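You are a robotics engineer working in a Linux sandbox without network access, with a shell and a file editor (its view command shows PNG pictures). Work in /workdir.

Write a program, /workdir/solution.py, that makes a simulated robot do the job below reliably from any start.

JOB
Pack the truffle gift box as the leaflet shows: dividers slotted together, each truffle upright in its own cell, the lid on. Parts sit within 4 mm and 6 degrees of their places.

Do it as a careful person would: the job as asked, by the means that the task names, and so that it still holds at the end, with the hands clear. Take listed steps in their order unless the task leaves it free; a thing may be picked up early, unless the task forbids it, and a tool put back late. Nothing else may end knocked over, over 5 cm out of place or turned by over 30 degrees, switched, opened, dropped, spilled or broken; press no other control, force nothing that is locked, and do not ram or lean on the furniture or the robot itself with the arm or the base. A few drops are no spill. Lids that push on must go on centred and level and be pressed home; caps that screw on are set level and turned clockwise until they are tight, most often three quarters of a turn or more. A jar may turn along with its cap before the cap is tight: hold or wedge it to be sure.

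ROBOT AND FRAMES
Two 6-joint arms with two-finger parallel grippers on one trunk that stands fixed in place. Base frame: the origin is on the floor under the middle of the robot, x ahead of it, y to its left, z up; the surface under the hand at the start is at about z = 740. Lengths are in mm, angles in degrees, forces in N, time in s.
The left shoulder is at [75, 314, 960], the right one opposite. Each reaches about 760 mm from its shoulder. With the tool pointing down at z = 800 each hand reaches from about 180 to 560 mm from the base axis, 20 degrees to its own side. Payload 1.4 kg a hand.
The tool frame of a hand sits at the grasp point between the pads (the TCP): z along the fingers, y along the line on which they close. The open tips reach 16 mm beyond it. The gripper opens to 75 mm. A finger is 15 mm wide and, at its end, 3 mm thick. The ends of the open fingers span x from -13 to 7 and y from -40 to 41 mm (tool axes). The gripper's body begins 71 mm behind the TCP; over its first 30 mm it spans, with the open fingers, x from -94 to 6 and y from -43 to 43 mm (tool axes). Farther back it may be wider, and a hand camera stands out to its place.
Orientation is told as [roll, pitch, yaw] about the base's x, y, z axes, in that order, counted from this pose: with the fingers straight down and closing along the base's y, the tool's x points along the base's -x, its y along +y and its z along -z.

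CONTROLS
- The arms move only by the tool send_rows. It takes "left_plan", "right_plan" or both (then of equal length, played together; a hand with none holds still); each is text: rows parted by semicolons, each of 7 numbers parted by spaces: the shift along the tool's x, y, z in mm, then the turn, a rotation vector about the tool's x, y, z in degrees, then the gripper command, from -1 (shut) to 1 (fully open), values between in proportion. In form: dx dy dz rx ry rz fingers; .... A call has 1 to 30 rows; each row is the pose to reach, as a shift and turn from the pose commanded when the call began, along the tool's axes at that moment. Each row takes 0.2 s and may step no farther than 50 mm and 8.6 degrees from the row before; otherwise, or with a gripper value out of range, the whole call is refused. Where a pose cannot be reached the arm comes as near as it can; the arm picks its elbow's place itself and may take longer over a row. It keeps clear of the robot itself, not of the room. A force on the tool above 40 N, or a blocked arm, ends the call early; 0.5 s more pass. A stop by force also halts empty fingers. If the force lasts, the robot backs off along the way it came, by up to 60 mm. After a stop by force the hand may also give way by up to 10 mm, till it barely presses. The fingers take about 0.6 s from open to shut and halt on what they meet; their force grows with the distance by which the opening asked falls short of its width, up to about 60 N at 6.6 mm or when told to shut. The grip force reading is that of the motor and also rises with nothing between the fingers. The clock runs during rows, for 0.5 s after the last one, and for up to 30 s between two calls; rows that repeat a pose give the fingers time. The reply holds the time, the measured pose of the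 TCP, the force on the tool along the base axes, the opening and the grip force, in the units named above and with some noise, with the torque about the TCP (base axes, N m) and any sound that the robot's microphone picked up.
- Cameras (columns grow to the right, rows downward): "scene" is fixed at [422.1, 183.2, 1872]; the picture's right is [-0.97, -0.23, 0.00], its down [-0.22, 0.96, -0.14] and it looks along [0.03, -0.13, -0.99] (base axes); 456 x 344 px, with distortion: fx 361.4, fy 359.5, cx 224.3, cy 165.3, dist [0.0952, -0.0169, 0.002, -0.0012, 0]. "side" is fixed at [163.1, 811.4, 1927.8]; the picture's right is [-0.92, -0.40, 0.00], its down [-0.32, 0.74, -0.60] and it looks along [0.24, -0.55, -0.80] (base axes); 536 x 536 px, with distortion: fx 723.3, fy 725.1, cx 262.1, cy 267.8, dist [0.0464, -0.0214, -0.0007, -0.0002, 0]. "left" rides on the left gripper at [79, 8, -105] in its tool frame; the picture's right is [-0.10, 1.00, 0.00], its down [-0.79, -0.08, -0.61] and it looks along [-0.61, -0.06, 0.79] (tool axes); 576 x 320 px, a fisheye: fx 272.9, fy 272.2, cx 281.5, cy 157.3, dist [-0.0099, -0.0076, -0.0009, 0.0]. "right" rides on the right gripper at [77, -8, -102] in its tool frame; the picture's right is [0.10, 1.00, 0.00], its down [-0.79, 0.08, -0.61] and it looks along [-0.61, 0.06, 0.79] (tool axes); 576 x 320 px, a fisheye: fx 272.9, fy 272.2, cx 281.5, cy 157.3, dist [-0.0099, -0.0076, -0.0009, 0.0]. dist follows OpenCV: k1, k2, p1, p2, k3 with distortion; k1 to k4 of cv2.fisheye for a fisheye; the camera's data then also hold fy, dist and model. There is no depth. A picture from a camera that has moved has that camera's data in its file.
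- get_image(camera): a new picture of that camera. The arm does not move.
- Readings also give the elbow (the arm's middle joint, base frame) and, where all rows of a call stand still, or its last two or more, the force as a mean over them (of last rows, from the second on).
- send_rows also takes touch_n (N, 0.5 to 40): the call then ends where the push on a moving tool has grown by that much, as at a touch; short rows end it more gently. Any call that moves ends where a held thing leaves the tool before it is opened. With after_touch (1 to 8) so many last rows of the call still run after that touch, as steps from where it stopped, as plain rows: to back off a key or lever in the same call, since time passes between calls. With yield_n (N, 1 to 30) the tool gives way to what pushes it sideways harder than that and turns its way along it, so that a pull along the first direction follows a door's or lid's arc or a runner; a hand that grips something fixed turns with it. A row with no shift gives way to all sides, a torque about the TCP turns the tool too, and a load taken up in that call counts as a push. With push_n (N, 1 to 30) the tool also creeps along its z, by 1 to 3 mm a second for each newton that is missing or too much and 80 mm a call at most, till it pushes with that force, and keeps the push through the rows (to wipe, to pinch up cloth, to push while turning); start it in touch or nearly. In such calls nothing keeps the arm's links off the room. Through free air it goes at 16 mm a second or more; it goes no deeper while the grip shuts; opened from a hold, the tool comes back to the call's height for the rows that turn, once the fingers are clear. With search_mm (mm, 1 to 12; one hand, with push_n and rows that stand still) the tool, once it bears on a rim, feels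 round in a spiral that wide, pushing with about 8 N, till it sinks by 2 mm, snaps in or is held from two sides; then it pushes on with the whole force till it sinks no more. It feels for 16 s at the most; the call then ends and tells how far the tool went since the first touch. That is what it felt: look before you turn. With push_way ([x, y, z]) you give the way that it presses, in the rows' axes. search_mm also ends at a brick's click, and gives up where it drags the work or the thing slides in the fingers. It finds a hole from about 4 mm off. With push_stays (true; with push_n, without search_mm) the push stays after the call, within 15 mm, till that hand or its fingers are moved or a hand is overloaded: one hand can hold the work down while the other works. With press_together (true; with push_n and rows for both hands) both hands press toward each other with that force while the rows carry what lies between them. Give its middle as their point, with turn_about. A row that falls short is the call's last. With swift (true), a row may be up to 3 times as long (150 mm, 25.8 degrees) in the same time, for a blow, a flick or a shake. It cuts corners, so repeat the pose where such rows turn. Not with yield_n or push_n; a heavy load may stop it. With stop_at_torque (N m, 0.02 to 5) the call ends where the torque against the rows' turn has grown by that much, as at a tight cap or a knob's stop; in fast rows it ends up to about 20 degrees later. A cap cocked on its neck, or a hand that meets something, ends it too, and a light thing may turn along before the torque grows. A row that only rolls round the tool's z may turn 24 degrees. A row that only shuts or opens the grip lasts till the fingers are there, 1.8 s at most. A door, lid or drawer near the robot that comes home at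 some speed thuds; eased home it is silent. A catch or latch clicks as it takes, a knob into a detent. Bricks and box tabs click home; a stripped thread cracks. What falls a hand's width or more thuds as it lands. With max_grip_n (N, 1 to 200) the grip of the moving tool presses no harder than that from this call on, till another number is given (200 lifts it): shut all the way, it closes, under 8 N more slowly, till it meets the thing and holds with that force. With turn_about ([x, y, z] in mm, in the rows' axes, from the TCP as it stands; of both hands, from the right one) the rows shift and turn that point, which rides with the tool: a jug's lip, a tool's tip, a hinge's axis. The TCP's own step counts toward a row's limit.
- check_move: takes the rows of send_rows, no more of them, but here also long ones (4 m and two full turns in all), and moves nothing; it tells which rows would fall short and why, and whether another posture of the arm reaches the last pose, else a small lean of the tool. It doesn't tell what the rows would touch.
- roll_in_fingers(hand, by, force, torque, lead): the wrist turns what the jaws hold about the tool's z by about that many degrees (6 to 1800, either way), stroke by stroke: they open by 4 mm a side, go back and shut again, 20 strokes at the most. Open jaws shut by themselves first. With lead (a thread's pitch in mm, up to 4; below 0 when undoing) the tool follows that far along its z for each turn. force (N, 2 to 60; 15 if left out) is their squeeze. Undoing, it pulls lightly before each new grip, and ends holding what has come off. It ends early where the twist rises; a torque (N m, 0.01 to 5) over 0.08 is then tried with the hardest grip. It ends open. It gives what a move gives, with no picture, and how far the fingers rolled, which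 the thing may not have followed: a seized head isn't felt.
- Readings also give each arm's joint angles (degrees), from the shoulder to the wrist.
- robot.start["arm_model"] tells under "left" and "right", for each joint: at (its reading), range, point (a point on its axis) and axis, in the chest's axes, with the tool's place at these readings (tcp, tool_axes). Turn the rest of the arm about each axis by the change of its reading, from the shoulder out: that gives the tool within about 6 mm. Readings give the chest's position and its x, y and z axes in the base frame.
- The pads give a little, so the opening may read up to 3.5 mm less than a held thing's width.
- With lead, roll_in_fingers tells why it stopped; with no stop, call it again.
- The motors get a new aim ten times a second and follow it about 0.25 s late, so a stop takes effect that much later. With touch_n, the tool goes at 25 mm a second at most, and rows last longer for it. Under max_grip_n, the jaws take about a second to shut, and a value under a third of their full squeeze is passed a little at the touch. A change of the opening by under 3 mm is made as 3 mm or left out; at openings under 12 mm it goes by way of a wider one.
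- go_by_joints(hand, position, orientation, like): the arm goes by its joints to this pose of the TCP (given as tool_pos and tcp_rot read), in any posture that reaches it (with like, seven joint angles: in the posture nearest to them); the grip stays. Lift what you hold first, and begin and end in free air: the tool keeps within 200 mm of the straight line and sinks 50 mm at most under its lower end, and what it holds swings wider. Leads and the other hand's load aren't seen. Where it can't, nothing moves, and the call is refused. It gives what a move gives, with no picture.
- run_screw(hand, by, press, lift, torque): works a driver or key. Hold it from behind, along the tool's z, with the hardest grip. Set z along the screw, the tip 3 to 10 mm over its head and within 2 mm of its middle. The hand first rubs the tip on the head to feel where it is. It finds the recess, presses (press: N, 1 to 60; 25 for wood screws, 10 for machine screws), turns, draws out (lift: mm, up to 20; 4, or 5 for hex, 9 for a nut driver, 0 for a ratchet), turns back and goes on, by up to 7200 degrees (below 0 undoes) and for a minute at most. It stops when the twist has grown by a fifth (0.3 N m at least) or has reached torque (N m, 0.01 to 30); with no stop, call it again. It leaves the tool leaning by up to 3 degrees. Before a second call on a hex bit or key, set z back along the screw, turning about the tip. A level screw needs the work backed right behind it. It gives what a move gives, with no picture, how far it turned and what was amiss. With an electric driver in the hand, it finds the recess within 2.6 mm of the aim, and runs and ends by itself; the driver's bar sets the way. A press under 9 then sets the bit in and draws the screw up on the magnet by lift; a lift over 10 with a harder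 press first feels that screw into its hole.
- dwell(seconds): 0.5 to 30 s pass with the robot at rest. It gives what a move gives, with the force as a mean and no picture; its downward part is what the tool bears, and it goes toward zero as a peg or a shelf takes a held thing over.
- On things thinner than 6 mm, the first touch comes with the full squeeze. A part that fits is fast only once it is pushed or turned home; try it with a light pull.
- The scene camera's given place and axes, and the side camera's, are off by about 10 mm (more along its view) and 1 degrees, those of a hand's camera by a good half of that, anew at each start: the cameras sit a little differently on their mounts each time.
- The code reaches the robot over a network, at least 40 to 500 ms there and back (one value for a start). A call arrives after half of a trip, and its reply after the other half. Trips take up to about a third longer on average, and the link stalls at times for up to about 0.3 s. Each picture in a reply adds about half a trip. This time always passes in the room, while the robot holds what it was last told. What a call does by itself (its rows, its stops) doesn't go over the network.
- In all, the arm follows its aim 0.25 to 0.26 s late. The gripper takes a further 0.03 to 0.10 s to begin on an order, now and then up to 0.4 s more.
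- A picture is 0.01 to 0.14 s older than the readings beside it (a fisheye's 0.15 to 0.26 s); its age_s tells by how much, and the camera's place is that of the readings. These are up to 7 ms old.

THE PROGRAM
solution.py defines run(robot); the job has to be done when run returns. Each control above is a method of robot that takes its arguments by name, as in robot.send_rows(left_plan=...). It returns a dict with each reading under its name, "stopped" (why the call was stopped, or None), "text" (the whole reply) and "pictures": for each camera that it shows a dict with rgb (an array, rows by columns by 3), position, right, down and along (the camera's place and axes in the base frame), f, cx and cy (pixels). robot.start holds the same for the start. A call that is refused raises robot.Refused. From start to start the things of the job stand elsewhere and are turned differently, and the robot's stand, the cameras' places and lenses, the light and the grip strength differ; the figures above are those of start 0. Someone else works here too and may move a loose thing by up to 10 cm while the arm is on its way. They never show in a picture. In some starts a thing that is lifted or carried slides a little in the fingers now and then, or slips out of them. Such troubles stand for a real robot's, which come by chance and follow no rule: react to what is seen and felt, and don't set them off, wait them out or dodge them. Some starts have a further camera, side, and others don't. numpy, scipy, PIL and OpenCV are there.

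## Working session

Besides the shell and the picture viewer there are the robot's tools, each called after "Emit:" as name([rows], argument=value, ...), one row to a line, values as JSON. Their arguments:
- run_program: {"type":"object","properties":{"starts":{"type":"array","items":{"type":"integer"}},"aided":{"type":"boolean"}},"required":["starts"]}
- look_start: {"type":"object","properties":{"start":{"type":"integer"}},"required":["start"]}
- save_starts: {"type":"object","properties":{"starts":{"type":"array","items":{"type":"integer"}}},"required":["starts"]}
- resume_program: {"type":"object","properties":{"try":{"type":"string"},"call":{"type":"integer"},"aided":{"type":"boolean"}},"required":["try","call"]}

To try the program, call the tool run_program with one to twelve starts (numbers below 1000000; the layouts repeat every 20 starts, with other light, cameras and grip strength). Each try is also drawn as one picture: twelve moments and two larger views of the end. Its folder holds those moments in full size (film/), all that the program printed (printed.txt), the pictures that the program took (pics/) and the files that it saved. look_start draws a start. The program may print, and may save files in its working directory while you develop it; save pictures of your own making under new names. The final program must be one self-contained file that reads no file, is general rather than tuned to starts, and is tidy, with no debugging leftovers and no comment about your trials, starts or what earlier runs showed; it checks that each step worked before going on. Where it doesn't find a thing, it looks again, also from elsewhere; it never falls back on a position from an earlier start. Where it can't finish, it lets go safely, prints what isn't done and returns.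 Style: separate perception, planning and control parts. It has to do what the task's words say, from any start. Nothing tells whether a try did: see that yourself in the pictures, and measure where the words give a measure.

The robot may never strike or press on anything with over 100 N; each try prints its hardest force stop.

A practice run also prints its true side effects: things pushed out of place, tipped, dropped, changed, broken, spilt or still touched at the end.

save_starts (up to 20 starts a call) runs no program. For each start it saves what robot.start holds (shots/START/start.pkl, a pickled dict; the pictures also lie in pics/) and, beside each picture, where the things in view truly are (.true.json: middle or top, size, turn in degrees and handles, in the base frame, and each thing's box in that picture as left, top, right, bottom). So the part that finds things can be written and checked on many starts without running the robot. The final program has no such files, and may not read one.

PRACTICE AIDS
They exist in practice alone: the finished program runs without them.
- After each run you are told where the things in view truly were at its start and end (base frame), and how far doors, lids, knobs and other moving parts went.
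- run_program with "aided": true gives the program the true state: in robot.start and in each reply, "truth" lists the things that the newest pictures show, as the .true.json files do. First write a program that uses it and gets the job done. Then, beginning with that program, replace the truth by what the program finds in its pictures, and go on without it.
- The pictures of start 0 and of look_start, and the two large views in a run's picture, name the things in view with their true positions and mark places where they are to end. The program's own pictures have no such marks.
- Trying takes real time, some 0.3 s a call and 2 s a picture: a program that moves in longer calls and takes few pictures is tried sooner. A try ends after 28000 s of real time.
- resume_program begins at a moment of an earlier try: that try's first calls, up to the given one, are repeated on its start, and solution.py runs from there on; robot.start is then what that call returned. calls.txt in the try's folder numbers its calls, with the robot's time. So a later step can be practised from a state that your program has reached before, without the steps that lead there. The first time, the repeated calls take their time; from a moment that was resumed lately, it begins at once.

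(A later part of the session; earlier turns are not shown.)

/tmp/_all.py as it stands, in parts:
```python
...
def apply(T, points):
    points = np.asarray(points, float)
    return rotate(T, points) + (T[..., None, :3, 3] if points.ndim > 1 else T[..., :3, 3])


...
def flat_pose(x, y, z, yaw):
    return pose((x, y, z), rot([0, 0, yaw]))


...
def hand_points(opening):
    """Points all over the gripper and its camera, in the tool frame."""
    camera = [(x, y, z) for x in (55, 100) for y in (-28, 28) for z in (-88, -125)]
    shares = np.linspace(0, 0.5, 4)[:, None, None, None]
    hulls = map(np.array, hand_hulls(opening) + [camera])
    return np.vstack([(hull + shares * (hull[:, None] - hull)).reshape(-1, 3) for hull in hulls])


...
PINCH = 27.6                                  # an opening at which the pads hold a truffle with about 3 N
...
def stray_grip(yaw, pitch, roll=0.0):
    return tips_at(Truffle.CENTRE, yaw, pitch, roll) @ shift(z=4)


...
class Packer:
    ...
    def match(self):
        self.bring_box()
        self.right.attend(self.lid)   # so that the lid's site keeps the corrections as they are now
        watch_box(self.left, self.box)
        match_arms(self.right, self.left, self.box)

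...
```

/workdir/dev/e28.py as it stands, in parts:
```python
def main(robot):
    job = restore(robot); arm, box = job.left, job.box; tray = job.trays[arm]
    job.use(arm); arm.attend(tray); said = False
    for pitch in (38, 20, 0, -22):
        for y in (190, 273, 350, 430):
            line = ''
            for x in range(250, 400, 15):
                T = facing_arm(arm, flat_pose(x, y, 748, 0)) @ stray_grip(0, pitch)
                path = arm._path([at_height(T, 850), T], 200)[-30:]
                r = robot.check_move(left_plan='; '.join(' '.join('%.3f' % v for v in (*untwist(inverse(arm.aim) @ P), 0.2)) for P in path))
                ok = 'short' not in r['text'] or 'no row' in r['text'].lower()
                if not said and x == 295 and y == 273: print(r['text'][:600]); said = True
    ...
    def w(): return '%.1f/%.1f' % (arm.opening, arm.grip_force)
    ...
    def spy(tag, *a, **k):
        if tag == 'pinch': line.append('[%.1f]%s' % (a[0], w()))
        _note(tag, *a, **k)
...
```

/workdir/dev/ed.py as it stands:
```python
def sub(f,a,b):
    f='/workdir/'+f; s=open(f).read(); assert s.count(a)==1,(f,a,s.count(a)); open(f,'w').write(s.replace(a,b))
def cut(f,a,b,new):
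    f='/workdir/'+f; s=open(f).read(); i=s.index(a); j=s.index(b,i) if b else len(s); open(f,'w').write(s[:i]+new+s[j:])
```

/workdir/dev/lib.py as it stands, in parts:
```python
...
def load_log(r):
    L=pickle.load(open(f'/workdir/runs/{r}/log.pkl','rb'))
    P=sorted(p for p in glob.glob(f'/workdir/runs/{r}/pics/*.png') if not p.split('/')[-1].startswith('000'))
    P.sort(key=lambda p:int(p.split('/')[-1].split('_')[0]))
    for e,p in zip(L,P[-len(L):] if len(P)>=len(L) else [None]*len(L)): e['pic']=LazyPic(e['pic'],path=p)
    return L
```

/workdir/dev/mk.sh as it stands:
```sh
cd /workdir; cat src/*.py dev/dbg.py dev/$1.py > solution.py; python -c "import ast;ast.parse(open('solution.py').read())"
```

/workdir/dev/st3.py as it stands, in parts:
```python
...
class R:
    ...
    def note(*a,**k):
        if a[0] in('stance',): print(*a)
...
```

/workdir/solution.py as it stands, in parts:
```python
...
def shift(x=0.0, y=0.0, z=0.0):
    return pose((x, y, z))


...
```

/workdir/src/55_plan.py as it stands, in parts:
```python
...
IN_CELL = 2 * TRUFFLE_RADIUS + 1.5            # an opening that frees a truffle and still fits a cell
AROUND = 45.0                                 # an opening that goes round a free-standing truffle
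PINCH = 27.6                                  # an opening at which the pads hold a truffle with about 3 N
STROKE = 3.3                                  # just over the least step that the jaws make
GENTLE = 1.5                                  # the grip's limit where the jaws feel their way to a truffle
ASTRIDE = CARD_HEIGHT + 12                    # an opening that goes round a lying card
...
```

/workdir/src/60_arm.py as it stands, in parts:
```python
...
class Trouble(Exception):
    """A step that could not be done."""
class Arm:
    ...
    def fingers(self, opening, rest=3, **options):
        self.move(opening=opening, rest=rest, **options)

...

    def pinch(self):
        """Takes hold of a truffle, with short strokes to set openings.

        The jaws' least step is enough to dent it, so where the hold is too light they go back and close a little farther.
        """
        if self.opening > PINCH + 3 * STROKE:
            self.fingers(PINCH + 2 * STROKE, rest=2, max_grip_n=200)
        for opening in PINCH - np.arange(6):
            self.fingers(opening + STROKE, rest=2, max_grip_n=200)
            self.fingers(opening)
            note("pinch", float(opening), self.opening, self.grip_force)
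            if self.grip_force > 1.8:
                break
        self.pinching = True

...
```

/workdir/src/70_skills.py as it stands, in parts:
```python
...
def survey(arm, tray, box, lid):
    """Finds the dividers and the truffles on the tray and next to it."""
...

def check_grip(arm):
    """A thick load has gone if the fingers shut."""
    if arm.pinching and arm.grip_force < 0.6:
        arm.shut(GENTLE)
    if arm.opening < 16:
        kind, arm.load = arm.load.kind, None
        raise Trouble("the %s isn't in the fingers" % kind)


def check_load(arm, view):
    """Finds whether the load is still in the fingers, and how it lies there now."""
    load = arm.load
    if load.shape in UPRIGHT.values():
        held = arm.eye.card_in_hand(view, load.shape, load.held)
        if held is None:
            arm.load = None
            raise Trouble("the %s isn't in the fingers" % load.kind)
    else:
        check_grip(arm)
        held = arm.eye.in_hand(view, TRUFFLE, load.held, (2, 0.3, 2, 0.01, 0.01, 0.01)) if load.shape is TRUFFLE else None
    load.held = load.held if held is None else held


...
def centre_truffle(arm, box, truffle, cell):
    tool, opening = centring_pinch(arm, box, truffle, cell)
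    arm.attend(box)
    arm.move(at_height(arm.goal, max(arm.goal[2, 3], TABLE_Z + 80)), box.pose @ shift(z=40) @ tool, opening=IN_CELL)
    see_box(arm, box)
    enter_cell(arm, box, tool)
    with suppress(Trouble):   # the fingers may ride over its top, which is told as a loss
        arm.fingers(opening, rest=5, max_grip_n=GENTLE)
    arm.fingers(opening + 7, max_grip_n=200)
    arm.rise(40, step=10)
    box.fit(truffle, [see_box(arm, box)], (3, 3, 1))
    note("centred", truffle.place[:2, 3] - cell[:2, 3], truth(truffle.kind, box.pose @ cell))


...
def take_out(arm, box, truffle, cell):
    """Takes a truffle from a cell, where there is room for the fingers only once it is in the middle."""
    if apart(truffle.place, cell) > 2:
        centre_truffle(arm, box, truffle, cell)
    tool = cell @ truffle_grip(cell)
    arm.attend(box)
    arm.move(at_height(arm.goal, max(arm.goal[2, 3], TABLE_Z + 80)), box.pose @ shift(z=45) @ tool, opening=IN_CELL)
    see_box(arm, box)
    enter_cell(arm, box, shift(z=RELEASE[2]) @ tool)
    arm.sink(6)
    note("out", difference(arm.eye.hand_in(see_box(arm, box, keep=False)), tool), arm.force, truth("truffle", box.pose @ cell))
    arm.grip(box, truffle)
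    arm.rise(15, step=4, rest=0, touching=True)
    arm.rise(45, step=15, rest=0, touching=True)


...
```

```bash
cd /workdir && grep -n -B4 -A2 "left the tool" runs/074_start6033/notes.txt | cut -c1-210; head -c 600 runs/074_start6033/printed.txt | head -3; cat src/80_job.py
```

```text
671- 587  292 fit carob 0.90 [ 0.12  0.14  0.   -0.  ]
672- 587  292 reach [-0.63  0.4   0.71  0.11  0.09  0.08]
673- 588  293 move left [322.2  257.92 776.77] [-0.04  0.27  0.29  0.16 -0.05 -0.11] [-1.3  1.1  0.7] 0.00 34.00 None
674- 589  294 move left [322.21 258.11 776.87] [-0.04  0.47  0.39  0.16 -0.05 -0.01] [-0.6  0.2  0.5] 0.00 31.00 None
675: 590  295 move left [322.31 258.2  776.78] [ 0.06  0.57  0.29 -0.03 -0.02  0.02] [0.6 0.1 0.2] 7.00 27.10 stopped in row 3 (left hand): the held thing left the tool; the commanded pose is now the measured o
676- 591  296 move left [322.32 258.4  776.78] [0.  0.2 0.  0.  0.  0. ] [0.4 0.1 0.6] 0.00 45.20 None
677- 592  297 move left [322.83 258.98 837.68] [ 0.5  0.8  0.9 -0.  -0.   0.1] [ 0.1  0.1 -0.9] 0.20 45.20 None
--
847- 718  505 fit coconut 0.80 [0.34 0.3  0.   0.  ]
848- 718  505 reach [ 0.65 -1.68  1.28  0.12 -0.2  -0.09]
849- 719  506 move left [476.12 375.45 777.25] [ 0.28 -0.54  0.55  0.06 -0.02 -0.05] [-0.5 -0.2  0.6] 0.00 34.00 None
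850- 720  507 move left [476.62 375.55 776.95] [ 0.78 -0.44  0.25  0.06 -0.02 -0.05] [-0.5 -0.7  2.4] 0.10 31.00 None
851: 721  509 move left [476.53 375.95 776.95] [ 0.68 -0.04  0.25  0.06 -0.02 -0.05] [-0.7  0.5  1.7] 6.50 27.10 stopped in row 4 (left hand): the held thing left the tool; the commanded pose is now the measure
852- 722  511 move left [476.72 375.75 777.25] [ 0.2 -0.2  0.3  0.   0.   0. ] [0.6 0.2 0. ] 0.10 45.20 None
853- 723  512 move left [475.13 375.65 834.86] [-1.4  -0.3  -2.1  -0.02  0.1  -0.  ] [ 0.7  0.1 -2.5] 0.00 45.20 None
--
1043- 735  537 fit carob 0.92 [ 0.05  0.14  0.   -0.  ]
1044- 735  537 reach [-0.47 -0.61  0.03 -0.11  0.12 -0.19]
1045- 736  538 move left [321.58 256.43 776.2 ] [-0.12 -0.51  0.17 -0.01  0.06 -0.2 ] [-1.9  0.   1.2] 0.00 34.00 None
1046- 737  540 move left [321.58 256.53 776.3 ] [-0.12 -0.41  0.27 -0.01  0.06 -0.2 ] [-0.2  0.7  0.6] 0.10 31.00 None
1047: 738  542 move left [321.69 257.02 776.  ] [-0.02  0.09 -0.03 -0.01  0.06 -0.1 ] [0.5 0.6 1.4] 5.90 27.10 stopped in row 3 (left hand): the held thing left the tool; the commanded pose is now the measured 
1048- 739  543 move left [321.69 257.12 776.1 ] [0.  0.1 0.1 0.  0.  0. ] [ 0.2 -0.1  0.1] 0.00 45.20 None
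1049- 740  544 move left [322.41 257.9  834.9 ] [ 0.7  0.9 -1.1 -0.   0.   0.1] [ 0.3 -0.1 -2.4] 0.00 45.20 None
--
1155- 818  649 fit raspberry 0.94 [-0.02 -0.16  0.   -0.  ]
1156- 818  649 reach [-0.11  1.02  1.12  0.04  0.33  0.21]
1157- 819  650 move left [439.6  252.31 777.07] [-0.26  0.35  0.24  0.21  0.15 -0.12] [-0.4 -0.4  1.7] 0.00 34.00 None
1158- 820  651 move left [439.5 252.6 776.4] [-0.36  0.65 -0.46 -0.06  0.19 -0.13] [-1.6 -0.4  0.6] 0.00 31.00 None
1159: 821  653 move left [439.9  252.7  776.21] [ 0.04  0.75 -0.66 -0.05  0.29 -0.13] [-2.8  0.2  0.6] 6.10 27.10 stopped in row 4 (left hand): the held thing left the tool; the commanded pose is now the measur
1160- 822  655 move left [439.8  252.6  776.31] [-0.1 -0.1  0.1  0.   0.   0. ] [ 0.4 -1.1  0.4] 0.00 45.20 None
1161- 823  657 move left [440.5  252.99 834.81] [ 0.6   0.3  -1.4   0.01  0.1   0.  ] [ 0.8 -1.2 -1.6] 0.20 45.20 None
--
1171- 829  665 fit raspberry 0.98 [-0.19  0.01  0.   -0.  ]
1172- 829  665 reach [ 0.17 -0.32 -0.7  -0.04  0.19  0.01]
1173- 830  666 move left [442.89 309.42 775.74] [ 0.83  0.41  0.05 -0.02  0.06  0.09] [-2.2  0.   1.7] 0.00 34.00 None
1174- 831  667 move left [442.99 309.32 775.83] [ 0.93  0.31  0.15 -0.02 -0.04  0.09] [ 0.1 -0.7 -0.3] 0.10 31.00 None
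1175: 832  668 move left [442.99 309.13 775.83] [ 0.93  0.11  0.15 -0.02 -0.04 -0.01] [ 0.  -1.7 -0.5] 6.00 27.10 stopped in row 3 (left hand): the held thing left the tool; the commanded pose is now the measur
1176- 833  670 move left [442.99 309.03 775.83] [ 0.  -0.1  0.   0.   0.   0. ] [ 0.6 -0.5  0.5] 0.10 45.20 None
1177- 834  671 move left [442.86 307.64 834.84] [-0.1 -1.5 -1.  -0.   0.1 -0.2] [ 0.8  1.4 -2.4] 0.00 45.20 None
resumed /workdir/runs/062_start6033/cp_18.pkl
38 190 RRXXX.....
left hand would fall short: row 8, 9 (row 8: the arm would meet the robot's body; short by 13.0 mm and 0.0 degrees; no clear posture reaches the last pose from here; it does with the tool turned by [3.0, 30.0, 1.0] degrees about the base axes)


class Packer:
    """The job, step by step. A step that runs into trouble is begun again after a fresh look round."""

    TRIES = 5

    def __init__(self, robot):
        self.robot = robot
        self.left, self.right = self.arms = [Arm(robot, hand) for hand in ("left", "right")]
        self.box, self.lid = Site("box", BOX), Site("lid", LID)
        self.trays = {arm: Site(arm.hand + " tray", TRAY) for arm in self.arms}
        self.box_at_hand = self.troubled = False
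        self.taken = None   # for the card under way: its arm, itself, and what else stood on its tray
        self.reopenings = 0
        self.steps = self.plan()

    def plan(self):
        """The steps, as (name, function, its arguments)."""
        return ([("wake the %s arm" % arm.hand, wake, arm) for arm in (self.right, self.left)]
                + [("find the box, the lid and the trays", self.take_overview)]
                + [("calibrate the %s arm" % arm.hand, self.calibrate, arm) for arm in self.arms]
                + [("place a " + kind, self.place_card, kind, place) for kind, place in DIVIDERS]
                + [("place a %s truffle" % kind, self.place_truffle, kind, place) for kind, place in TRUFFLES]
                + [("push the %s tray back" % arm.hand, self.tidy, arm) for arm in self.arms]
                + self.plan_closing())

    def plan_closing(self):
        return [("check the truffles", self.inspect), ("match the arms", self.match), ("put the lid on", self.close_box),
                ("check the truffles under the lid", self.inspect_closed)]

    def work(self):
        """Goes through the steps, and returns the names of those that aren't done."""
        undone = []
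        while self.steps:
            checkpoint(self)
            name, step, *arguments = self.steps[0]
            if not any(self.attempt(name, step, arguments) for _ in range(self.TRIES)):
                if self.carrier or step not in (self.tidy, self.inspect, self.match):
                    break
                undone.append(name)
            self.steps.pop(0)
        return undone + [name for name, *_ in self.steps]

    def attempt(self, name, step, arguments):
        try:
            if self.troubled:
                self.recover()
            step(*arguments)
            self.troubled = False
        except Trouble as trouble:
            print("Trouble (%s): %s" % (name, trouble))
            note("TROUBLE", name, trouble)
            self.troubled = True
        return not self.troubled

    @property
    def carrier(self):
        """The arm that holds something, if any."""
        return next((arm for arm in self.arms if arm.load), None)

    def use(self, arm):
        """Gives the work space to this arm."""
        for other in self.arms:
            if other is not arm:
                other.park()
        return arm

    def recover(self):
        """Clears the hands, and forgets what may have changed."""
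        for arm in self.arms:
            if not arm.load and arm.closed:
                arm.fingers(arm.opening + 4 if arm.opening > 16 else 16)
            arm.park()
            if arm.load:
                check_load(arm, arm.eye.view())
            self.trays[arm].things = []
        self.box_at_hand = False
        self.take_overview()

    def take_overview(self):
        """Finds the sites with the fixed cameras."""
        for arm in self.arms:
            arm.park()
        sites = {"box": self.box, "lid": self.lid, "left": self.trays[self.left], "right": self.trays[self.right]}
        for camera in ("scene", "side", "scene"):
            if sites and camera in self.robot.start["pictures"]:
                for name, found in overview(View(self.robot.get_image(camera=camera)["pictures"][camera])).items():
                    if found is not None and name in sites:
                        sites.pop(name).take_hint(found)
        for site in sites.values():
            if site.pose is None:
                raise Trouble("can't find the " + site.name)

    def bring_box(self):
        """Makes sure that the box stands at the work place."""
        for _ in range(4):
            if self.box_at_hand:
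                return
            arm = self.use(self.right if self.left.load else self.left)
            find(arm, self.box)
            self.box_at_hand = at_work_place(self.box, 32, 14)
            if not self.box_at_hand:
                fetch_box(arm, self.box)
        raise Trouble("the box doesn't come along")

    def calibrate(self, arm):
        self.bring_box()
        calibrate(self.use(arm), self.box)

    def choose(self, kind):
        """The nearest loose part of this kind, and the arm that has it on its tray. A lying truffle's kind is unsure."""
        def choices(unsure=()):
            return [(arm, thing) for arm, tray in self.trays.items() for thing in tray.things
                    if thing.kind == kind or thing.shape in unsure]

        for arm in sorted(self.arms, key=lambda arm: len(self.trays[arm].things)):
            if not choices():
                survey(self.use(arm), self.trays[arm], self.box, self.lid)
        options = choices() or choices(TOPPLED if kind in FLAVOURS else ())
        if not options:
            raise Trouble("can't find a " + kind)
        return min(options, key=lambda choice: self.trays[choice[0]].distance(choice[1]))

    def packed(self, kind, place):
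        upright = [thing for thing in self.box.things if thing.kind == kind and thing.shape not in TOPPLED]
        return next((thing for thing in upright if np.linalg.norm((thing.place - place)[:3, 3]) < 12), None)

    def rescue(self, arm, site, truffle):
        tray = self.trays[arm]
        rescue(self.use(arm), site, truffle, tray, [self.box, self.lid, *self.trays.values()])
        survey(arm, tray, self.box, self.lid)

    def gather_strays(self):
        """Takes stock of the box, and brings truffles that have gone astray in or near it to a tray."""
        arm = self.use(self.left)
        for _ in range(4):
            survey_box(self.box, look_into(arm, self.box, ROUND_BOX), self.trays.values())
            packed = [self.packed(kind, place) for kind, place in TRUFFLES]
            strays = [truffle for truffle in self.box.truffles if truffle not in packed]
            note("strays", tell(self.box), len(strays))
            if not strays:
                return
            if not self.trays[arm].things:
                survey(arm, self.trays[arm], self.box, self.lid)
            self.rescue(arm, self.box, max(strays, key=lambda truffle: truffle.place[2, 3]))

    def ready_truffle(self, kind):
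        """Like choose. A truffle that lies, or stands where the hand has no room, is looked at again and then set right."""
        for looks in range(5):
            arm, truffle = self.choose(kind)
            if is_ready(arm, self.trays[arm], truffle, self.box):
                return arm, truffle
            if looks:
                self.rescue(arm, self.trays[arm], truffle)
            else:
                survey(self.use(arm), self.trays[arm], self.box, self.lid)
        raise Trouble("can't stand a %s up" % kind)

    def pick_card(self, kind):
        """Takes up the card that was taken last, if it has gone astray, and otherwise the next one from its tray."""
        if self.taken and self.taken[1].source:
            arm, _, left_on_tray = self.taken
            self.trays[arm].things = left_on_tray
            site, card = seek_card(self.use(arm), self.trays[arm], self.box, kind)
            if abs(lean_of(card.place)) > STEEPEST:
                take_lying_card(arm, site, card, self.trays[arm], self.box)
            else:
                take_card(arm, site, card)
        else:
            arm, card = self.choose(kind)
            self.taken = arm, card, [thing for thing in self.trays[arm].things if thing is not card]
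            pull_tray(self.use(arm), self.trays[arm], card)
            take_card(arm, self.trays[arm], card)

    def place_card(self, kind, place):
        """Brings a divider from its tray to its place in the box, unless it is there."""
        self.bring_box()
        if self.troubled and not self.carrier and not self.packed(kind, place):
            find_seated(self.box, look_into(self.use(self.left), self.box), kind, place)
        if not self.packed(kind, place):
            if not self.carrier:
                self.pick_card(kind)
            if isinstance(self.carrier.load.shape, Dropped):
                hand_over(*sorted(self.arms, key=lambda arm: arm.load is None), self.box)
            set_card(self.use(self.carrier), self.box, facing_on(self.box, place, -45 * self.carrier.side))
        self.taken = None

    def place_truffle(self, kind, place):
        """The same for a truffle."""
        if self.carrier and self.carrier.load.kind != kind:
            put_back(self.carrier)
        self.bring_box()
        if self.troubled and not self.carrier and not self.packed(kind, place):
            self.gather_strays()
        if not self.packed(kind, place):
            arm, truffle = (self.carrier, self.carrier.load) if self.carrier else self.ready_truffle(kind)
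            place = facing_on(self.box, place, -45 * arm.side)
            if not self.use(arm).load:
                take_truffle(arm, self.trays[arm], truffle, place)
            set_truffle(arm, self.box, place)

    def tidy(self, arm):
        tray = self.trays[arm]
        if tray.home is not None:
            return_tray(self.use(arm), tray)

    def inspect(self):
        """Looks at all truffles once more, and sets right those that are missing or off their places."""
        for _ in range(4):
            for kind, place in TRUFFLES:
                self.place_truffle(kind, place)
            views = look_into(self.use(self.left), self.box)
            for _, place in TRUFFLES:
                check_cell(self.box, views, place)
            parts = [(self.packed(kind, place), place) for kind, place in TRUFFLES]
            note("inspect", *["%+.1f,%+.1f" % tuple(t.place[:2, 3] - p[:2, 3]) if t else None for t, p in parts])
            if not all(truffle for truffle, _ in parts):
                raise Trouble("a truffle is missing from its cell")
            askew = [(truffle, place) for truffle, place in parts if apart(truffle.place, place) > TOLERANCE]
            if not askew:
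                return
            for truffle, cell in askew:
                centre_truffle(self.left, self.box, truffle, cell)
        raise Trouble("a truffle stays off its place")

    def match(self):
        self.bring_box()
        self.right.attend(self.lid)   # so that the lid's site keeps the corrections as they are now
        watch_box(self.left, self.box)
        match_arms(self.right, self.left, self.box)

    @property
    def lid_is_over_box(self):
        return apart(self.lid.pose, self.box.last_seen) < BOX_SIZE[1]

    def close_box(self):
        arm, watcher = self.right, self.left
        if not arm.load:
            if self.lid_is_over_box:
                self.box.pose, self.lid.pose = self.box.last_seen, at_height(self.lid.pose, TABLE_Z + WINDOW)
                watch_box(watcher, self.box)
                if is_closed(watcher, self.box):
                    return
            find(self.use(arm), self.lid)
            take_lid(arm, self.lid)
        self.bring_box()
        watch_box(watcher, self.box)
        see_box(watcher, self.box)
        set_lid(arm, watcher, self.box)

    def inspect_closed(self):
        """The box may have had a jolt while the lid went on: then it is opened, and the last steps are done anew."""
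        if jolted_truffles(self.use(self.left), self.box):
            if self.reopenings == 2:
                raise Trouble("a truffle stays off its place")
            print("Truffles have shifted under the lid.")
            self.reopenings += 1
            self.lid.pose = self.box.pose @ lid_seat(self.box)
            self.steps += [("take the lid off again", self.open_box)] + self.plan_closing()

    def open_box(self):
        """Takes the lid back to where it lay, unless it slips off elsewhere."""
        arm = self.use(self.right)
        if not arm.load and self.lid_is_over_box:
            on_box = Site("lid", LID)   # a site of its own, since the arm's errors differ there
            on_box.pose, on_box.home = at_height(self.lid.pose, lid_seat(self.box)[2, 3] + TABLE_Z), self.lid.home
            arm.attend(self.box)
            find(arm, on_box)
            take_lid(arm, on_box)
        if arm.load:
            self.lid.pose, arm.load.source = self.lid.home, self.lid
            put_back(arm)

    def withdraw(self):
        for arm in sorted(self.arms, key=lambda arm: arm.load is not None):
            with suppress(Trouble):
                if arm.load:
                    put_back(arm)
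            with suppress(Trouble):
                arm.let_go(max(arm.opening + 3, 16) if arm.closed else arm.asked_opening)
                arm.park()


def run(robot):
    packer = Packer(robot)
    undone = packer.work()
    packer.withdraw()
    for name in undone:
        print("Not done:", name)
```

```bash
cd /workdir && grep -n "^CELL\|^TRUFFLE_RADIUS\|CELL *=" src/*.py; grep -n "opening + 7\|def let_go" -A2 old/final_060.py; python - <<'EOF'
import re,glob,collections
for r in ('062_start6020','062_start6033','062_start6035'):
    L=open('runs/%s/notes.txt'%r).read().splitlines()
    out=[]
    for i,l in enumerate(L):
        if ' placed ' in l:
            mv=[x for x in L[max(0,i-14):i] if ' move ' in x][-5:]
            out.append('>'.join(x.split()[-2][:4] for x in mv))
    print(r,out)
EOF
```

```text
src/25_shapes.py:12:CELL = 42.0
src/25_shapes.py:19:TRUFFLE_RADIUS, TRUFFLE_MIDDLE = 14.8, 15.2
src/25_shapes.py:260:CELLS = [pose((u * CELL, v * CELL, BOX_WALL)) for u in (-1.5, -0.5, 0.5, 1.5) for v in (-1, 0, 1)]
src/55_plan.py:12:IN_CELL = 2 * TRUFFLE_RADIUS + 1.5            # an opening that frees a truffle and still fits a cell
1683:    def let_go(self, opening):
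1684-        self.fingers(opening)
1685-        self.load = None
--
2137:    arm.fingers(opening + 7)
2138-    arm.rise(40, step=10)
2139-    box.fit(truffle, [see_box(arm, box)], (3, 3, 1))
062_start6020 ['27.6>31.5>31.5>24.6>24.6', '27.8>30.8>30.8>26.9>26.9', '27.4>31.5>31.5>24.4>24.4', '27.8>30.8>30.8>25.3>25.3', '27.8>30.8>30.8>26.9>26.9', '28.3>31.3>31.3>27.4>27.4', '26.0>31.1>31.1>25.3>25.3', '27.8>30.8>30.8>26.9>26.9', '27.6>31.5>31.5>24.6>24.6', '27.6>31.5>31.5>24.6>24.6', '26.7>31.5>31.5>24.6>24.6', '27.4>31.3>31.3>27.4>27.4']
062_start6033 ['26.4>31.4>31.4>27.4>27.4', '26.7>30.7>30.7>26.7>26.7', '26.7>31.7>31.7>24.8>24.8', '28.1>31.0>31.0>27.1>27.1', '27.7>30.7>30.7>26.7>26.7', '27.7>31.7>31.7>24.8>24.8', '26.7>30.7>30.7>26.7>26.7', '27.7>31.4>31.7>24.8>24.8', '28.1>31.0>31.0>27.1>27.1', '27.7>30.7>30.7>26.7>26.7', '27.4>31.4>31.4>27.4>27.4', '28.1>31.0>31.0>27.1>27.1']
062_start6035 ['27.4>31.3>31.3>27.4>27.4', '26.2>31.3>31.3>27.2>27.2', '26.4>31.3>31.3>27.4>27.4', '27.9>30.8>30.8>24.8>24.8', '23.8>30.8>30.8>24.8>24.8', '25.8>30.9>30.9>25.2>25.2', '27.5>31.5>31.5>24.5>24.5', '25.8>30.9>30.9>25.2>25.2', '27.7>30.8>30.8>26.7>26.7', '27.5>31.5>31.5>24.5>24.5', '27.0>31.1>31.1>27.0>27.0', '27.5>31.6>31.6>24.7>24.7']
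```

```bash
cd /workdir && cat dev/ed.py && python - <<'EOF'
import sys; sys.path.insert(0,'dev')
from ed import *
cut('src/60_arm.py','    def pinch(self):','    @property\n    def closed', '''    def nudge(self):
        """Closes the jaws by their least step. The order lies well within that step, or they may make two."""
        with suppress(Trouble):   # a soft thing that gives is told as a loss
            self.fingers(self.opening - 0.73 * STEP, max_grip_n=200)

    def pinch(self):
        """Takes hold of a truffle. One step too many dents it, so after too light a hold the jaws begin anew, narrower."""
        wide = self.opening
        if wide < PINCH + 3 * STEP:
            self.nudge()
        else:
            for opening in PINCH - np.arange(4):
                self.fingers(opening + 2 * STEP, rest=2, max_grip_n=200)
                while self.opening > opening + STEP / 2 + 0.5 and self.grip_force < HOLD:
                    self.nudge()
                note("pinch", float(opening), self.opening, self.grip_force)
                if self.grip_force >= HOLD or opening == PINCH - 3:
                    break
                self.fingers(wide, rest=2)
        self.pinching = True

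''')
EOF
sed -n '/def nudge/,/def closed/p' src/60_arm.py
```

```text
def sub(f,a,b):
    f='/workdir/'+f; s=open(f).read(); assert s.count(a)==1,(f,a,s.count(a)); open(f,'w').write(s.replace(a,b))
def cut(f,a,b,new):
    f='/workdir/'+f; s=open(f).read(); i=s.index(a); j=s.index(b,i) if b else len(s); open(f,'w').write(s[:i]+new+s[j:])
    def nudge(self):
        """Closes the jaws by their least step. The order lies well within that step, or they may make two."""
        with suppress(Trouble):   # a soft thing that gives is told as a loss
            self.fingers(self.opening - 0.73 * STEP, max_grip_n=200)

    def pinch(self):
        """Takes hold of a truffle. One step too many dents it, so after too light a hold the jaws begin anew, narrower."""
        wide = self.opening
        if wide < PINCH + 3 * STEP:
            self.nudge()
        else:
            for opening in PINCH - np.arange(4):
                self.fingers(opening + 2 * STEP, rest=2, max_grip_n=200)
                while self.opening > opening + STEP / 2 + 0.5 and self.grip_force < HOLD:
                    self.nudge()
                note("pinch", float(opening), self.opening, self.grip_force)
                if self.grip_force >= HOLD or opening == PINCH - 3:
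                    break
                self.fingers(wide, rest=2)
        self.pinching = True

    @property
    def closed(self):
```

```bash
cd /workdir && python - <<'EOF'
import sys; sys.path.insert(0,'dev')
from ed import *
cut('src/60_arm.py','    def nudge(self):','    @property\n    def closed', '''    def nudge(self):
        """Closes the jaws by their least step. The order lies well within that step, or they may make two."""
        with suppress(Trouble):   # a soft thing that gives is told as a loss
            self.fingers(self.opening - 0.73 * STEP, max_grip_n=200)
        self.pinching = True

    def pinch(self):
        """Takes hold of a truffle. One step too many dents it, so after too light a hold the jaws begin anew, narrower."""
        wide = self.opening
        roomy = wide > PINCH + 3 * STEP
        for narrower in range(4 if roomy else 1):
            if narrower:
                self.fingers(wide, rest=2)
            if roomy:
                self.fingers(PINCH - narrower + 2 * STEP, rest=2, max_grip_n=200)
                self.nudge()
            if not roomy or self.grip_force < HOLD:
                self.nudge()
            note("pinch", float(narrower), self.opening, self.grip_force)
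            if self.grip_force >= HOLD:
                break

''')
cut('src/55_plan.py','PINCH = 27.6','GENTLE = 1.5','''PINCH = 28.0                                  # an opening at which the pads hold a truffle with about 3 N
STEP = 3.0                                    # the least step that the jaws make
HOLD, SLACK = 1.5, 0.6                        # grip forces: enough for a truffle, and as good as none
''')
cut('src/70_skills.py','def check_grip(arm):','def check_load(','''def check_grip(arm):
    """A thick load has gone if the fingers shut; a pinched one if the grip stays slack, also one step narrower."""
    load = arm.load
    for remedy in (arm.move, arm.nudge):
        if arm.pinching and arm.grip_force < SLACK:
            remedy()
    gone = arm.grip_force < SLACK if arm.pinching else arm.opening < 16
    arm.load = None if gone else load
    if gone:
        raise Trouble("the %s isn't in the fingers" % load.kind)


''')
sub('src/70_skills.py','arm.fingers(opening + 7, max_grip_n=200)','arm.fingers(opening + 7)')
sub('src/70_skills.py','''box.pose @ shift(z=45) @ tool, opening=IN_CELL)''','''box.pose @ shift(z=45) @ tool)
    arm.fingers(AROUND, max_grip_n=200)
    arm.fingers(IN_CELL)''')
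s=open('dev/e28.py').read()
i=s.index('    for pitch in (38'); j=s.index('    survey(arm')
s=s[:i]+s[j:]
s=s.replace("'[%.1f]%s' % (a[0], w())","'[%d]%s' % (a[0], w())")
open('dev/e28.py','w').write(s)
EOF
sh dev/mk.sh e28; python dev/names.py solution.py
```

```text
undefined [('_s', '<module>')]
unused ['MOVES', 'TOPPLED_0', 'TOPPLED_1', 'TOPPLED_10', 'TOPPLED_11', 'TOPPLED_12', 'TOPPLED_13', 'TOPPLED_14', 'TOPPLED_15', 'TOPPLED_16', 'TOPPLED_17', 'TOPPLED_18', 'TOPPLED_19', 'TOPPLED_2', 'TOPPLED_20', 'TOPPLED_21', 'TOPPLED_22', 'TOPPLED_23', 'TOPPLED_24', 'TOPPLED_25', 'TOPPLED_26', 'TOPPLED_27', 'TOPPLED_28', 'TOPPLED_29', 'TOPPLED_3', 'TOPPLED_30', 'TOPPLED_31', 'TOPPLED_32', 'TOPPLED_33', 'TOPPLED_34', 'TOPPLED_35', 'TOPPLED_36', 'TOPPLED_37', 'TOPPLED_38', 'TOPPLED_39', 'TOPPLED_4', 'TOPPLED_40', 'TOPPLED_41', 'TOPPLED_42', 'TOPPLED_43', 'TOPPLED_44', 'TOPPLED_45', 'TOPPLED_46', 'TOPPLED_47', 'TOPPLED_48', 'TOPPLED_49', 'TOPPLED_5', 'TOPPLED_50', 'TOPPLED_51', 'TOPPLED_52', 'TOPPLED_53', 'TOPPLED_54', 'TOPPLED_55', 'TOPPLED_56', 'TOPPLED_57', 'TOPPLED_58', 'TOPPLED_59', 'TOPPLED_6', 'TOPPLED_60', 'TOPPLED_61', 'TOPPLED_62', 'TOPPLED_63', 'TOPPLED_64', 'TOPPLED_65', 'TOPPLED_66', 'TOPPLED_67', 'TOPPLED_68', 'TOPPLED_69', 'TOPPLED_7', 'TOPPLED_70', 'TOPPLED_71', 'TOPPLED_8', 'TOPPLED_9', 'report', 'run']
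unused members []
```

Emit:
resume_program(try="062_start6033", call=265, aided=true)

```text
start 6033: the program ran to its end; ended at 1391 s after 559 calls; force stops 0; side effects: none; picture: runs/076_start6033/film.png
truly, at the start (base frame, mm): gift box middle [558.0, 17.0, 759.0], turned -55.0 degrees; long divider middle [658.0, 350.0, 759.0], turned -90.0 degrees; long divider middle [698.0, 350.0, 759.0], turned -90.0 degrees; short divider middle [448.0, -275.0, 759.0], turned -90.0 degrees; short divider middle [483.0, -275.0, 759.0], turned -90.0 degrees; short divider middle [518.0, -275.0, 759.0], turned -90.0 degrees; carob truffle middle [468.0, 437.0, 763.0], turned -90.0 degrees; carob truffle middle [468.0, 379.0, 763.0], turned -90.0 degrees; carob truffle middle [468.0, 321.0, 763.0], turned -90.0 degrees; carob truffle middle [468.0, 263.0, 763.0], turned -90.0 degrees; coconut truffle middle [528.0, 437.0, 763.0], turned -90.0 degrees; coconut truffle middle [528.0, 379.0, 763.0], turned -90.0 degrees; coconut truffle middle [528.0, 321.0, 763.0], turned -90.0 degrees; coconut truffle middle [528.0, 263.0, 763.0], turned -90.0 degrees; raspberry truffle middle [588.0, 437.0, 763.0], turned -90.0 degrees; raspberry truffle middle [588.0, 379.0, 763.0], turned -90.0 degrees
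truly, at the end (base frame, mm): gift box middle [409.0, 21.0, 759.0], turned -89.0 degrees; long divider middle [431.0, 22.0, 756.0], turned -89.0 degrees; long divider middle [389.0, 21.0, 756.0], turned -89.0 degrees; short divider middle [409.0, 22.0, 756.0], turned -179.0 degrees; short divider middle [411.0, -21.0, 756.0], turned -180.0 degrees; short divider middle [410.0, 63.0, 756.0], turned -179.0 degrees; carob truffle middle [329.0, 434.0, 763.0], turned -93.0 degrees; carob truffle middle [327.0, 376.0, 763.0], turned -90.0 degrees; carob truffle middle [327.0, 321.0, 763.0], turned -93.0 degrees; carob truffle middle [323.0, 260.0, 763.0], turned -92.0 degrees; coconut truffle middle [386.0, 429.0, 763.0], turned -91.0 degrees; coconut truffle middle [385.0, 376.0, 763.0], turned -92.0 degrees; coconut truffle middle [365.0, 296.0, 763.0], turned -95.0 degrees; coconut truffle middle [379.0, 257.0, 763.0], turned -90.0 degrees; raspberry truffle middle [446.0, 430.0, 763.0], turned -89.0 degrees; raspberry truffle middle [446.0, 372.0, 763.0], turned -94.0 degrees
resumed /workdir/runs/062_start6033/cp_18.pkl
car [0]28.4/1.9 28.4/1.9 | car [0]28.7/1.4 [1]27.4/4.2 27.4/4.7 | car [0]28.7/0.7 [1]27.4/3.7 27.4/3.8 | car [0]28.7/1.7 28.7/1.4 | coc [0]28.7/1.0 [1]27.7/4.2 27.7/4.1 | coc [0]28.7/0.8 [1]27.7/4.4 27.7/4.0 | coc [0]28.7/0.0 [1]27.4/3.0 27.4/3.5 | coc [0]28.7/1.7 28.7/1.6 | ras [0]28.7/1.3 [1]27.7/4.6 27.7/4.3 | ras [0]28.1/2.4 28.1/3.1 | ras [0]28.4/1.0 [1]27.7/2.2 27.7/2.0 | ras [0]28.1/1.2 [1]27.7/2.1 27.7/3.0 | 
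car [0]28.7/1.0 [1]27.7/4.4 27.7/4.1 | car [0]28.7/0.6 [1]27.7/3.9 27.7/3.9 | car [0]28.7/0.2 [1]27.4/3.3 27.4/3.6 | car [0]28.7/1.7 28.7/1.9 | coc [0]28.7/0.6 [1]27.7/3.7 27.7/4.1 | coc lost sight of the coconut | coc [0]28.7/0.2 [1]27.4/3.0 27.4/3.2 | coc [0]28.7/1.5 28.7/1.4 | ras [0]28.7/1.0 [1]27.7/4.2 27.7/4.5 | ras [0]28.7/1.0 [1]27.7/4.4 27.7/4.1 | ras [0]28.1/2.1 28.1/1.2 | ras [0]28.1/1.5 28.1/1.5 | 
car [0]28.4/1.8 28.4/2.4 | car [0]28.4/0.1 [1]27.7/1.8 27.7/1.8 | car [0]28.1/2.2 28.1/2.7 | car [0]28.7/1.6 28.7/2.3 | coc [0]28.7/1.3 [1]27.7/4.1 27.7/4.3 | coc [0]28.7/1.1 [1]27.4/4.2 27.4/4.4 | coc [0]28.7/0.0 [1]28.1/2.0 28.1/1.5 | coc [0]28.4/2.0 28.4/2.0 | ras [0]28.7/1.2 [1]27.4/4.6 27.4/4.5 | ras [0]28.7/1.2 [1]27.7/4.3 27.7/3.8 | ras [0]28.7/1.1 [1]27.4/3.3 27.4/3.3 | ras [0]28.4/0.4 [1]27.7/2.2 27.7/2.1 |
```

```bash
cd /workdir && grep -n "def hand_points" -A16 src/*.py | cut -d- -f3- ; cat src/20_kin.py; python - <<'EOF'
import pickle,sys
sys.path.insert(0,'dev')
from lib import *
import numpy as np
L=load_log('runs/076_start6033') if 'load_log' in globals() else None
print([n for n in dir() if not n.startswith('_')][-10:])
EOF
cat dev/lib.py | head -30
```

```text
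src/25_shapes.py:299:def hand_points(opening):
    """Points all over the gripper and its camera, in the tool frame."""
    camera = [(x, y, z) for x in (55, 100) for y in (-28, 28) for z in (-88, -125)]
    shares = np.linspace(0, 0.5, 4)[:, None, None, None]
    hulls = map(np.array, hand_hulls(opening) + [camera])
    return np.vstack([(hull + shares * (hull[:, None] - hull)).reshape(-1, 3) for hull in hulls])


class Kinematics:
    """The arm's chain: swing, shoulder, elbow, wrist pitch, wrist roll, tool spin."""

    UPPER, FORE, WRIST = 264.0, 252.24, 74.0
    TOOL = pose((-44.0, 0.0, -166.3), FINGERS_DOWN)
    LOW = np.array([-140.0, -80.0, 12.0, -250.0, -85.0, -115.0])
    HIGH = np.array([140.0, 115.0, 158.0, -80.0, 85.0, 115.0])

    def __init__(self, side):
        self.root = np.array([60.0, 300.0 * side, 960.0])

    def frames(self, q):
        """The pose of each link at its joint, then that of the tool."""
        offsets = (self.root, (20, 0, 0), (0, 0, self.UPPER), (0, 0, self.FORE), (0, 0, -self.WRIST), (0, 0, 0))
        frames, T = [], np.eye(4)
        for k, (offset, axis) in enumerate(zip(offsets, JOINT_AXES)):
            T = T @ pose(offset, rot(q[..., k, None] * axis))
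            frames.append(T)
        return frames + [T @ self.TOOL]

    def forward(self, q):
        return self.frames(q)[-1]

    def solve(self, T):
        """The joint angles for a tool pose, and how many mm the arm has to spare."""
        wrist = T @ inverse(self.TOOL)
        x, y, z = wrist[:3, 3] - self.root
        swing = np.degrees(np.arctan2(y, x))
        pitch, roll, spin = Rotation.from_matrix(rot([0, 0, -swing]) @ wrist[:3, :3]).as_euler("YXZ", degrees=True)
        out = np.hypot(x, y) - 20 + self.WRIST * np.sin(np.radians(pitch))
        up = z + self.WRIST * np.cos(np.radians(pitch))
        span = np.hypot(out, up)
        bend = np.arccos(np.clip((span ** 2 - self.UPPER ** 2 - self.FORE ** 2) / (2 * self.UPPER * self.FORE), -1, 1))
        shoulder = np.arctan2(out, up) - np.arctan2(self.FORE * np.sin(bend), self.UPPER + self.FORE * np.cos(bend))
        shoulder, bend = np.degrees([shoulder, bend])
        return np.array([swing, shoulder, bend, pitch - shoulder - bend, roll, spin]), self.UPPER + self.FORE - span
import glob,pickle,json,sys
_src=''.join(open(f).read() for f in sorted(glob.glob('/workdir/src/*.py')))
open('/tmp/_all.py','w').write(_src)
exec(compile(_src,'/tmp/_all.py','exec'))
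np.set_printoptions(precision=2,suppress=True,linewidth=170)
def load(s): return pickle.load(open(f'/workdir/shots/{s}/start.pkl','rb'))
def from_rpy(a): return Rotation.from_euler('xyz',a,degrees=True).as_matrix()@FINGERS_DOWN
def read_pose(d,h): return pose(d[h+'_tool_pos'],from_rpy(d[h+'_tcp_rot']))
def draw(view,pts,sc=2,cols=None,crop=None):
    im=cv2.resize(view.rgb[...,::-1],None,fx=sc,fy=sc,interpolation=cv2.INTER_CUBIC)
    if not isinstance(pts,list): pts=[pts]
    for k,P in enumerate(pts):
        c=(cols or [(0,255,0),(255,0,255),(255,255,0),(0,0,255),(255,0,0)])[k%5]
        for u in view.pixels(P):
            x,y=np.rint((u+.5)*sc-.5).astype(int)
            if 0<=x<im.shape[1] and 0<=y<im.shape[0]: im[y:y+1+(sc>2),x:x+1+(sc>2)]=c
    if view.fisheye: im=im[::-1,::-1].copy()
    if crop: im=im[int(crop[1]*sc):int(crop[3]*sc),int(crop[0]*sc):int(crop[2]*sc)]
    return im
def sheet(ims,cols,out='/tmp/a.png'):
    H=max(i.shape[0] for i in ims);W=max(i.shape[1] for i in ims)
    ims=[cv2.copyMakeBorder(i,0,H-i.shape[0],0,W-i.shape[1],0) for i in ims]
    while len(ims)%cols: ims.append(ims[0]*0)
    cv2.imwrite(out,np.vstack([np.hstack(ims[i:i+cols]) for i in range(0,len(ims),cols)]))
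class ShapeFit(Fit):
    """place(x)-> list of Edges in camera frames; for identification only"""
    def __init__(s,views,place,spread):
        Fit.__init__(s,[(v,e,None) for v,e in zip(views,place(np.zeros(len(spread))))],spread);s.place=place;s.views=views
    def _outlines(s,x,stride=1): return [v.outline(e.points,e.tangents) for v,e in zip(s.views,s.place(x))]
    def _jacobian(s,at,normals):Traceback (most recent call last):
  File "<stdin>", line 5, in <module>
  File "/workdir/dev/lib.py", line 100, in load_log
    L=pickle.load(open(f'/workdir/runs/{r}/log.pkl','rb'))
                  ~~~~^^^^^^^^^^^^^^^^^^^^^^^^^^^^^^^^^^^
FileNotFoundError: [Errno 2] No such file or directory: '/workdir/runs/runs/076_start6033/log.pkl'
```

```bash
cd /workdir && python - <<'EOF'
import pickle,sys
sys.path.insert(0,'dev')
from lib import *
L=pickle.load(open('runs/076_start6033/log.pkl','rb'))
L=L if isinstance(L,list) else L['log']
prev=None
for e in L:
    if not e.get('truth'): continue
    P=[t for t in e['truth'] if 'coconut' in t['name']]
    c=[np.round(t['middle'][:2]).tolist() for t in P if 275<t['middle'][1]<345]
    if c and (prev is None or np.hypot(*(np.array(c[0])-prev))>3):
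        print(e['n'],c,e['read']['left_tool_pos'],e['read']['left_gripper_width']); prev=np.array(c[0])
pts=hand_points(AROUND)
for pitch,r in ((20,253),(38,267),(0,215),(-22,215),(10,240)):
    T=flat_pose(75+r,314,748,0)@stray_grip(0,pitch)
    P=apply(T,pts)
    d=np.hypot(P[:,0]-75,P[:,1]-314)
    print(pitch,r,d.min(),d[P[:,2]<850].min(),P[d.argmin()])
EOF
```

```text
Traceback (most recent call last):
  File "<stdin>", line 10, in <module>
KeyError: 'middle'
```

```bash
cd /workdir && python - <<'EOF'
import pickle,sys
sys.path.insert(0,'dev')
from lib import *
L=pickle.load(open('runs/076_start6033/log.pkl','rb'))
L=L if isinstance(L,list) else L['log']
prev=None
for e in L:
    if not e.get('truth'): continue
    P=[t for t in e['truth'] if 'coconut' in t['name']]
    if prev is None and P: print(P[0])
    key=[k for k in P[0] if isinstance(P[0][k],list) and len(P[0][k])==3][0] if P else None
    c=[np.round(t[key][:2]).tolist() for t in P if 275<t[key][1]<345]
    if c and (prev is None or np.hypot(*(np.array(c[0])-prev))>3):
        print(e['n'],c,e['read']['left_tool_pos'],e['read']['left_gripper_width']); prev=np.array(c[0])
pts=hand_points(AROUND)
for pitch,r in ((20,253),(38,267),(0,215),(-22,215),(10,240)):
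    T=flat_pose(75+r,314,748,0)@stray_grip(0,pitch)
    P=apply(T,pts)
    d=np.hypot(P[:,0]-75,P[:,1]-314)
    print(pitch,r,d.min(),d[P[:,2]<850].min(),P[d.argmin()])
EOF
```

```text
{'name': 'coconut truffle', 'centre': [390.0, 433.0, 763.0], 'size': [30.0, 30.0, 30.0], 'yaw': -93.0, 'tilt': 0, 'foot_top_z': [748.0, 778.0]}
268 [[384.0, 317.0]] [381.5, 413.7, 871.2] 74.9
474 [[367.0, 293.0]] [324.6, 316.6, 805.9] 45.5
710 [[365.0, 296.0]] [376.9, 258.2, 805.7] 45.5
20 253 112.17397828579254 116.76584068975035 [187.17 314.   857.74]
38 267 103.85330251971263 103.85330251971263 [178.85 314.   809.59]
0 215 115.0 207.0 [190.  314.  863.2]
-22 215 159.7422738849125 209.15223525804532 [234.74 314.   893.38]
10 240 117.72942435840974 124.15440693208615 [192.73 314.   880.75]
```

```bash
cd /workdir && python - <<'EOF'
import re,sys
sys.path.insert(0,'dev')
from lib import *
pts=hand_points(AROUND)
for l in open('runs/074_start6033/printed.txt'):
    m=re.match(r'(-?\d+) (\d+) ([.XRr]+)$',l.strip())
    if m:
        pitch,y=int(m[1]),int(m[2]); out=[]
        for x,c in zip(range(250,400,15),m[3]):
            T=flat_pose(x,y,748,np.degrees(np.arctan2(y-300,x-60)))@stray_grip(0,pitch)
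            P=apply(T,pts); d=np.hypot(P[:,0]-60,P[:,1]-300)
            out.append('%s%d'%(c,d[P[:,2]<850].min()))
        print(pitch,y,*out)
EOF
grep -n "reaches(" src/*.py | cut -c1-150
```

```text
38 190 R56 R69 X82 X96 X109 .123 .137 .151 .165 .179
38 273 R28 R43 R58 R73 X88 X103 .118 .133 .148 .162
38 350 R33 R47 R62 R77 X91 X106 .121 .136 .150 .165
38 430 R67 R79 X92 X105 X118 .132 .145 .159 .173 .186
20 190 X83 X96 X109 X123 .136 .150 .164 .178 .192 .206
20 273 X56 X70 X85 X100 X115 .130 .144 .159 .174 .189
20 350 X60 X74 X89 X104 X118 .133 .148 .162 .177 .192
20 430 X94 X106 X119 X132 .145 .158 .172 .186 .199 .213
0 190 .211 .224 .237 .251 .265 .278 .292 .306 .320 .335
0 273 .183 .198 .213 .228 .243 .258 .273 .288 .303 .318
0 350 .188 .203 .217 .232 .246 .261 .276 .291 .306 .320
0 430 .222 .234 .247 .260 .273 .287 .300 .314 .328 .342
-22 190 .213 .226 .239 .253 .267 .280 .294 .308 .322 .336
-22 273 .186 .200 .215 .230 .245 .260 .275 .290 .304 .319
-22 350 .190 .205 .219 .234 .248 .263 .278 .293 .307 .322
-22 430 .224 .236 .249 .262 .275 .288 .302 .316 .329 .343
src/55_plan.py:72:    return next((make(angle) for angle in range(0, most, 2) if arm.reaches(make(angle))), make(most))
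src/55_plan.py:175:        if away < 110 and arm.reaches(T @ grip) and arm.reaches(shift(z=60) @ T @ grip):
src/55_plan.py:204:        if room > 0 and all(arm.reaches(place @ grip, 6) for place in (T, shift(z=60) @ T, meeting)):
src/55_plan.py:216:    spots = [T for T in spots if arm.reaches(T @ grip) and arm.reaches(shift(z=70) @ T @ grip)]
src/60_arm.py:64:    def reaches(self, T, spare=12.0):
src/70_skills.py:124:        return arm.reaches(shift(-way, 0, 60) @ tray.pose @ card.place @ card_pinch(card.shape), spare)
```

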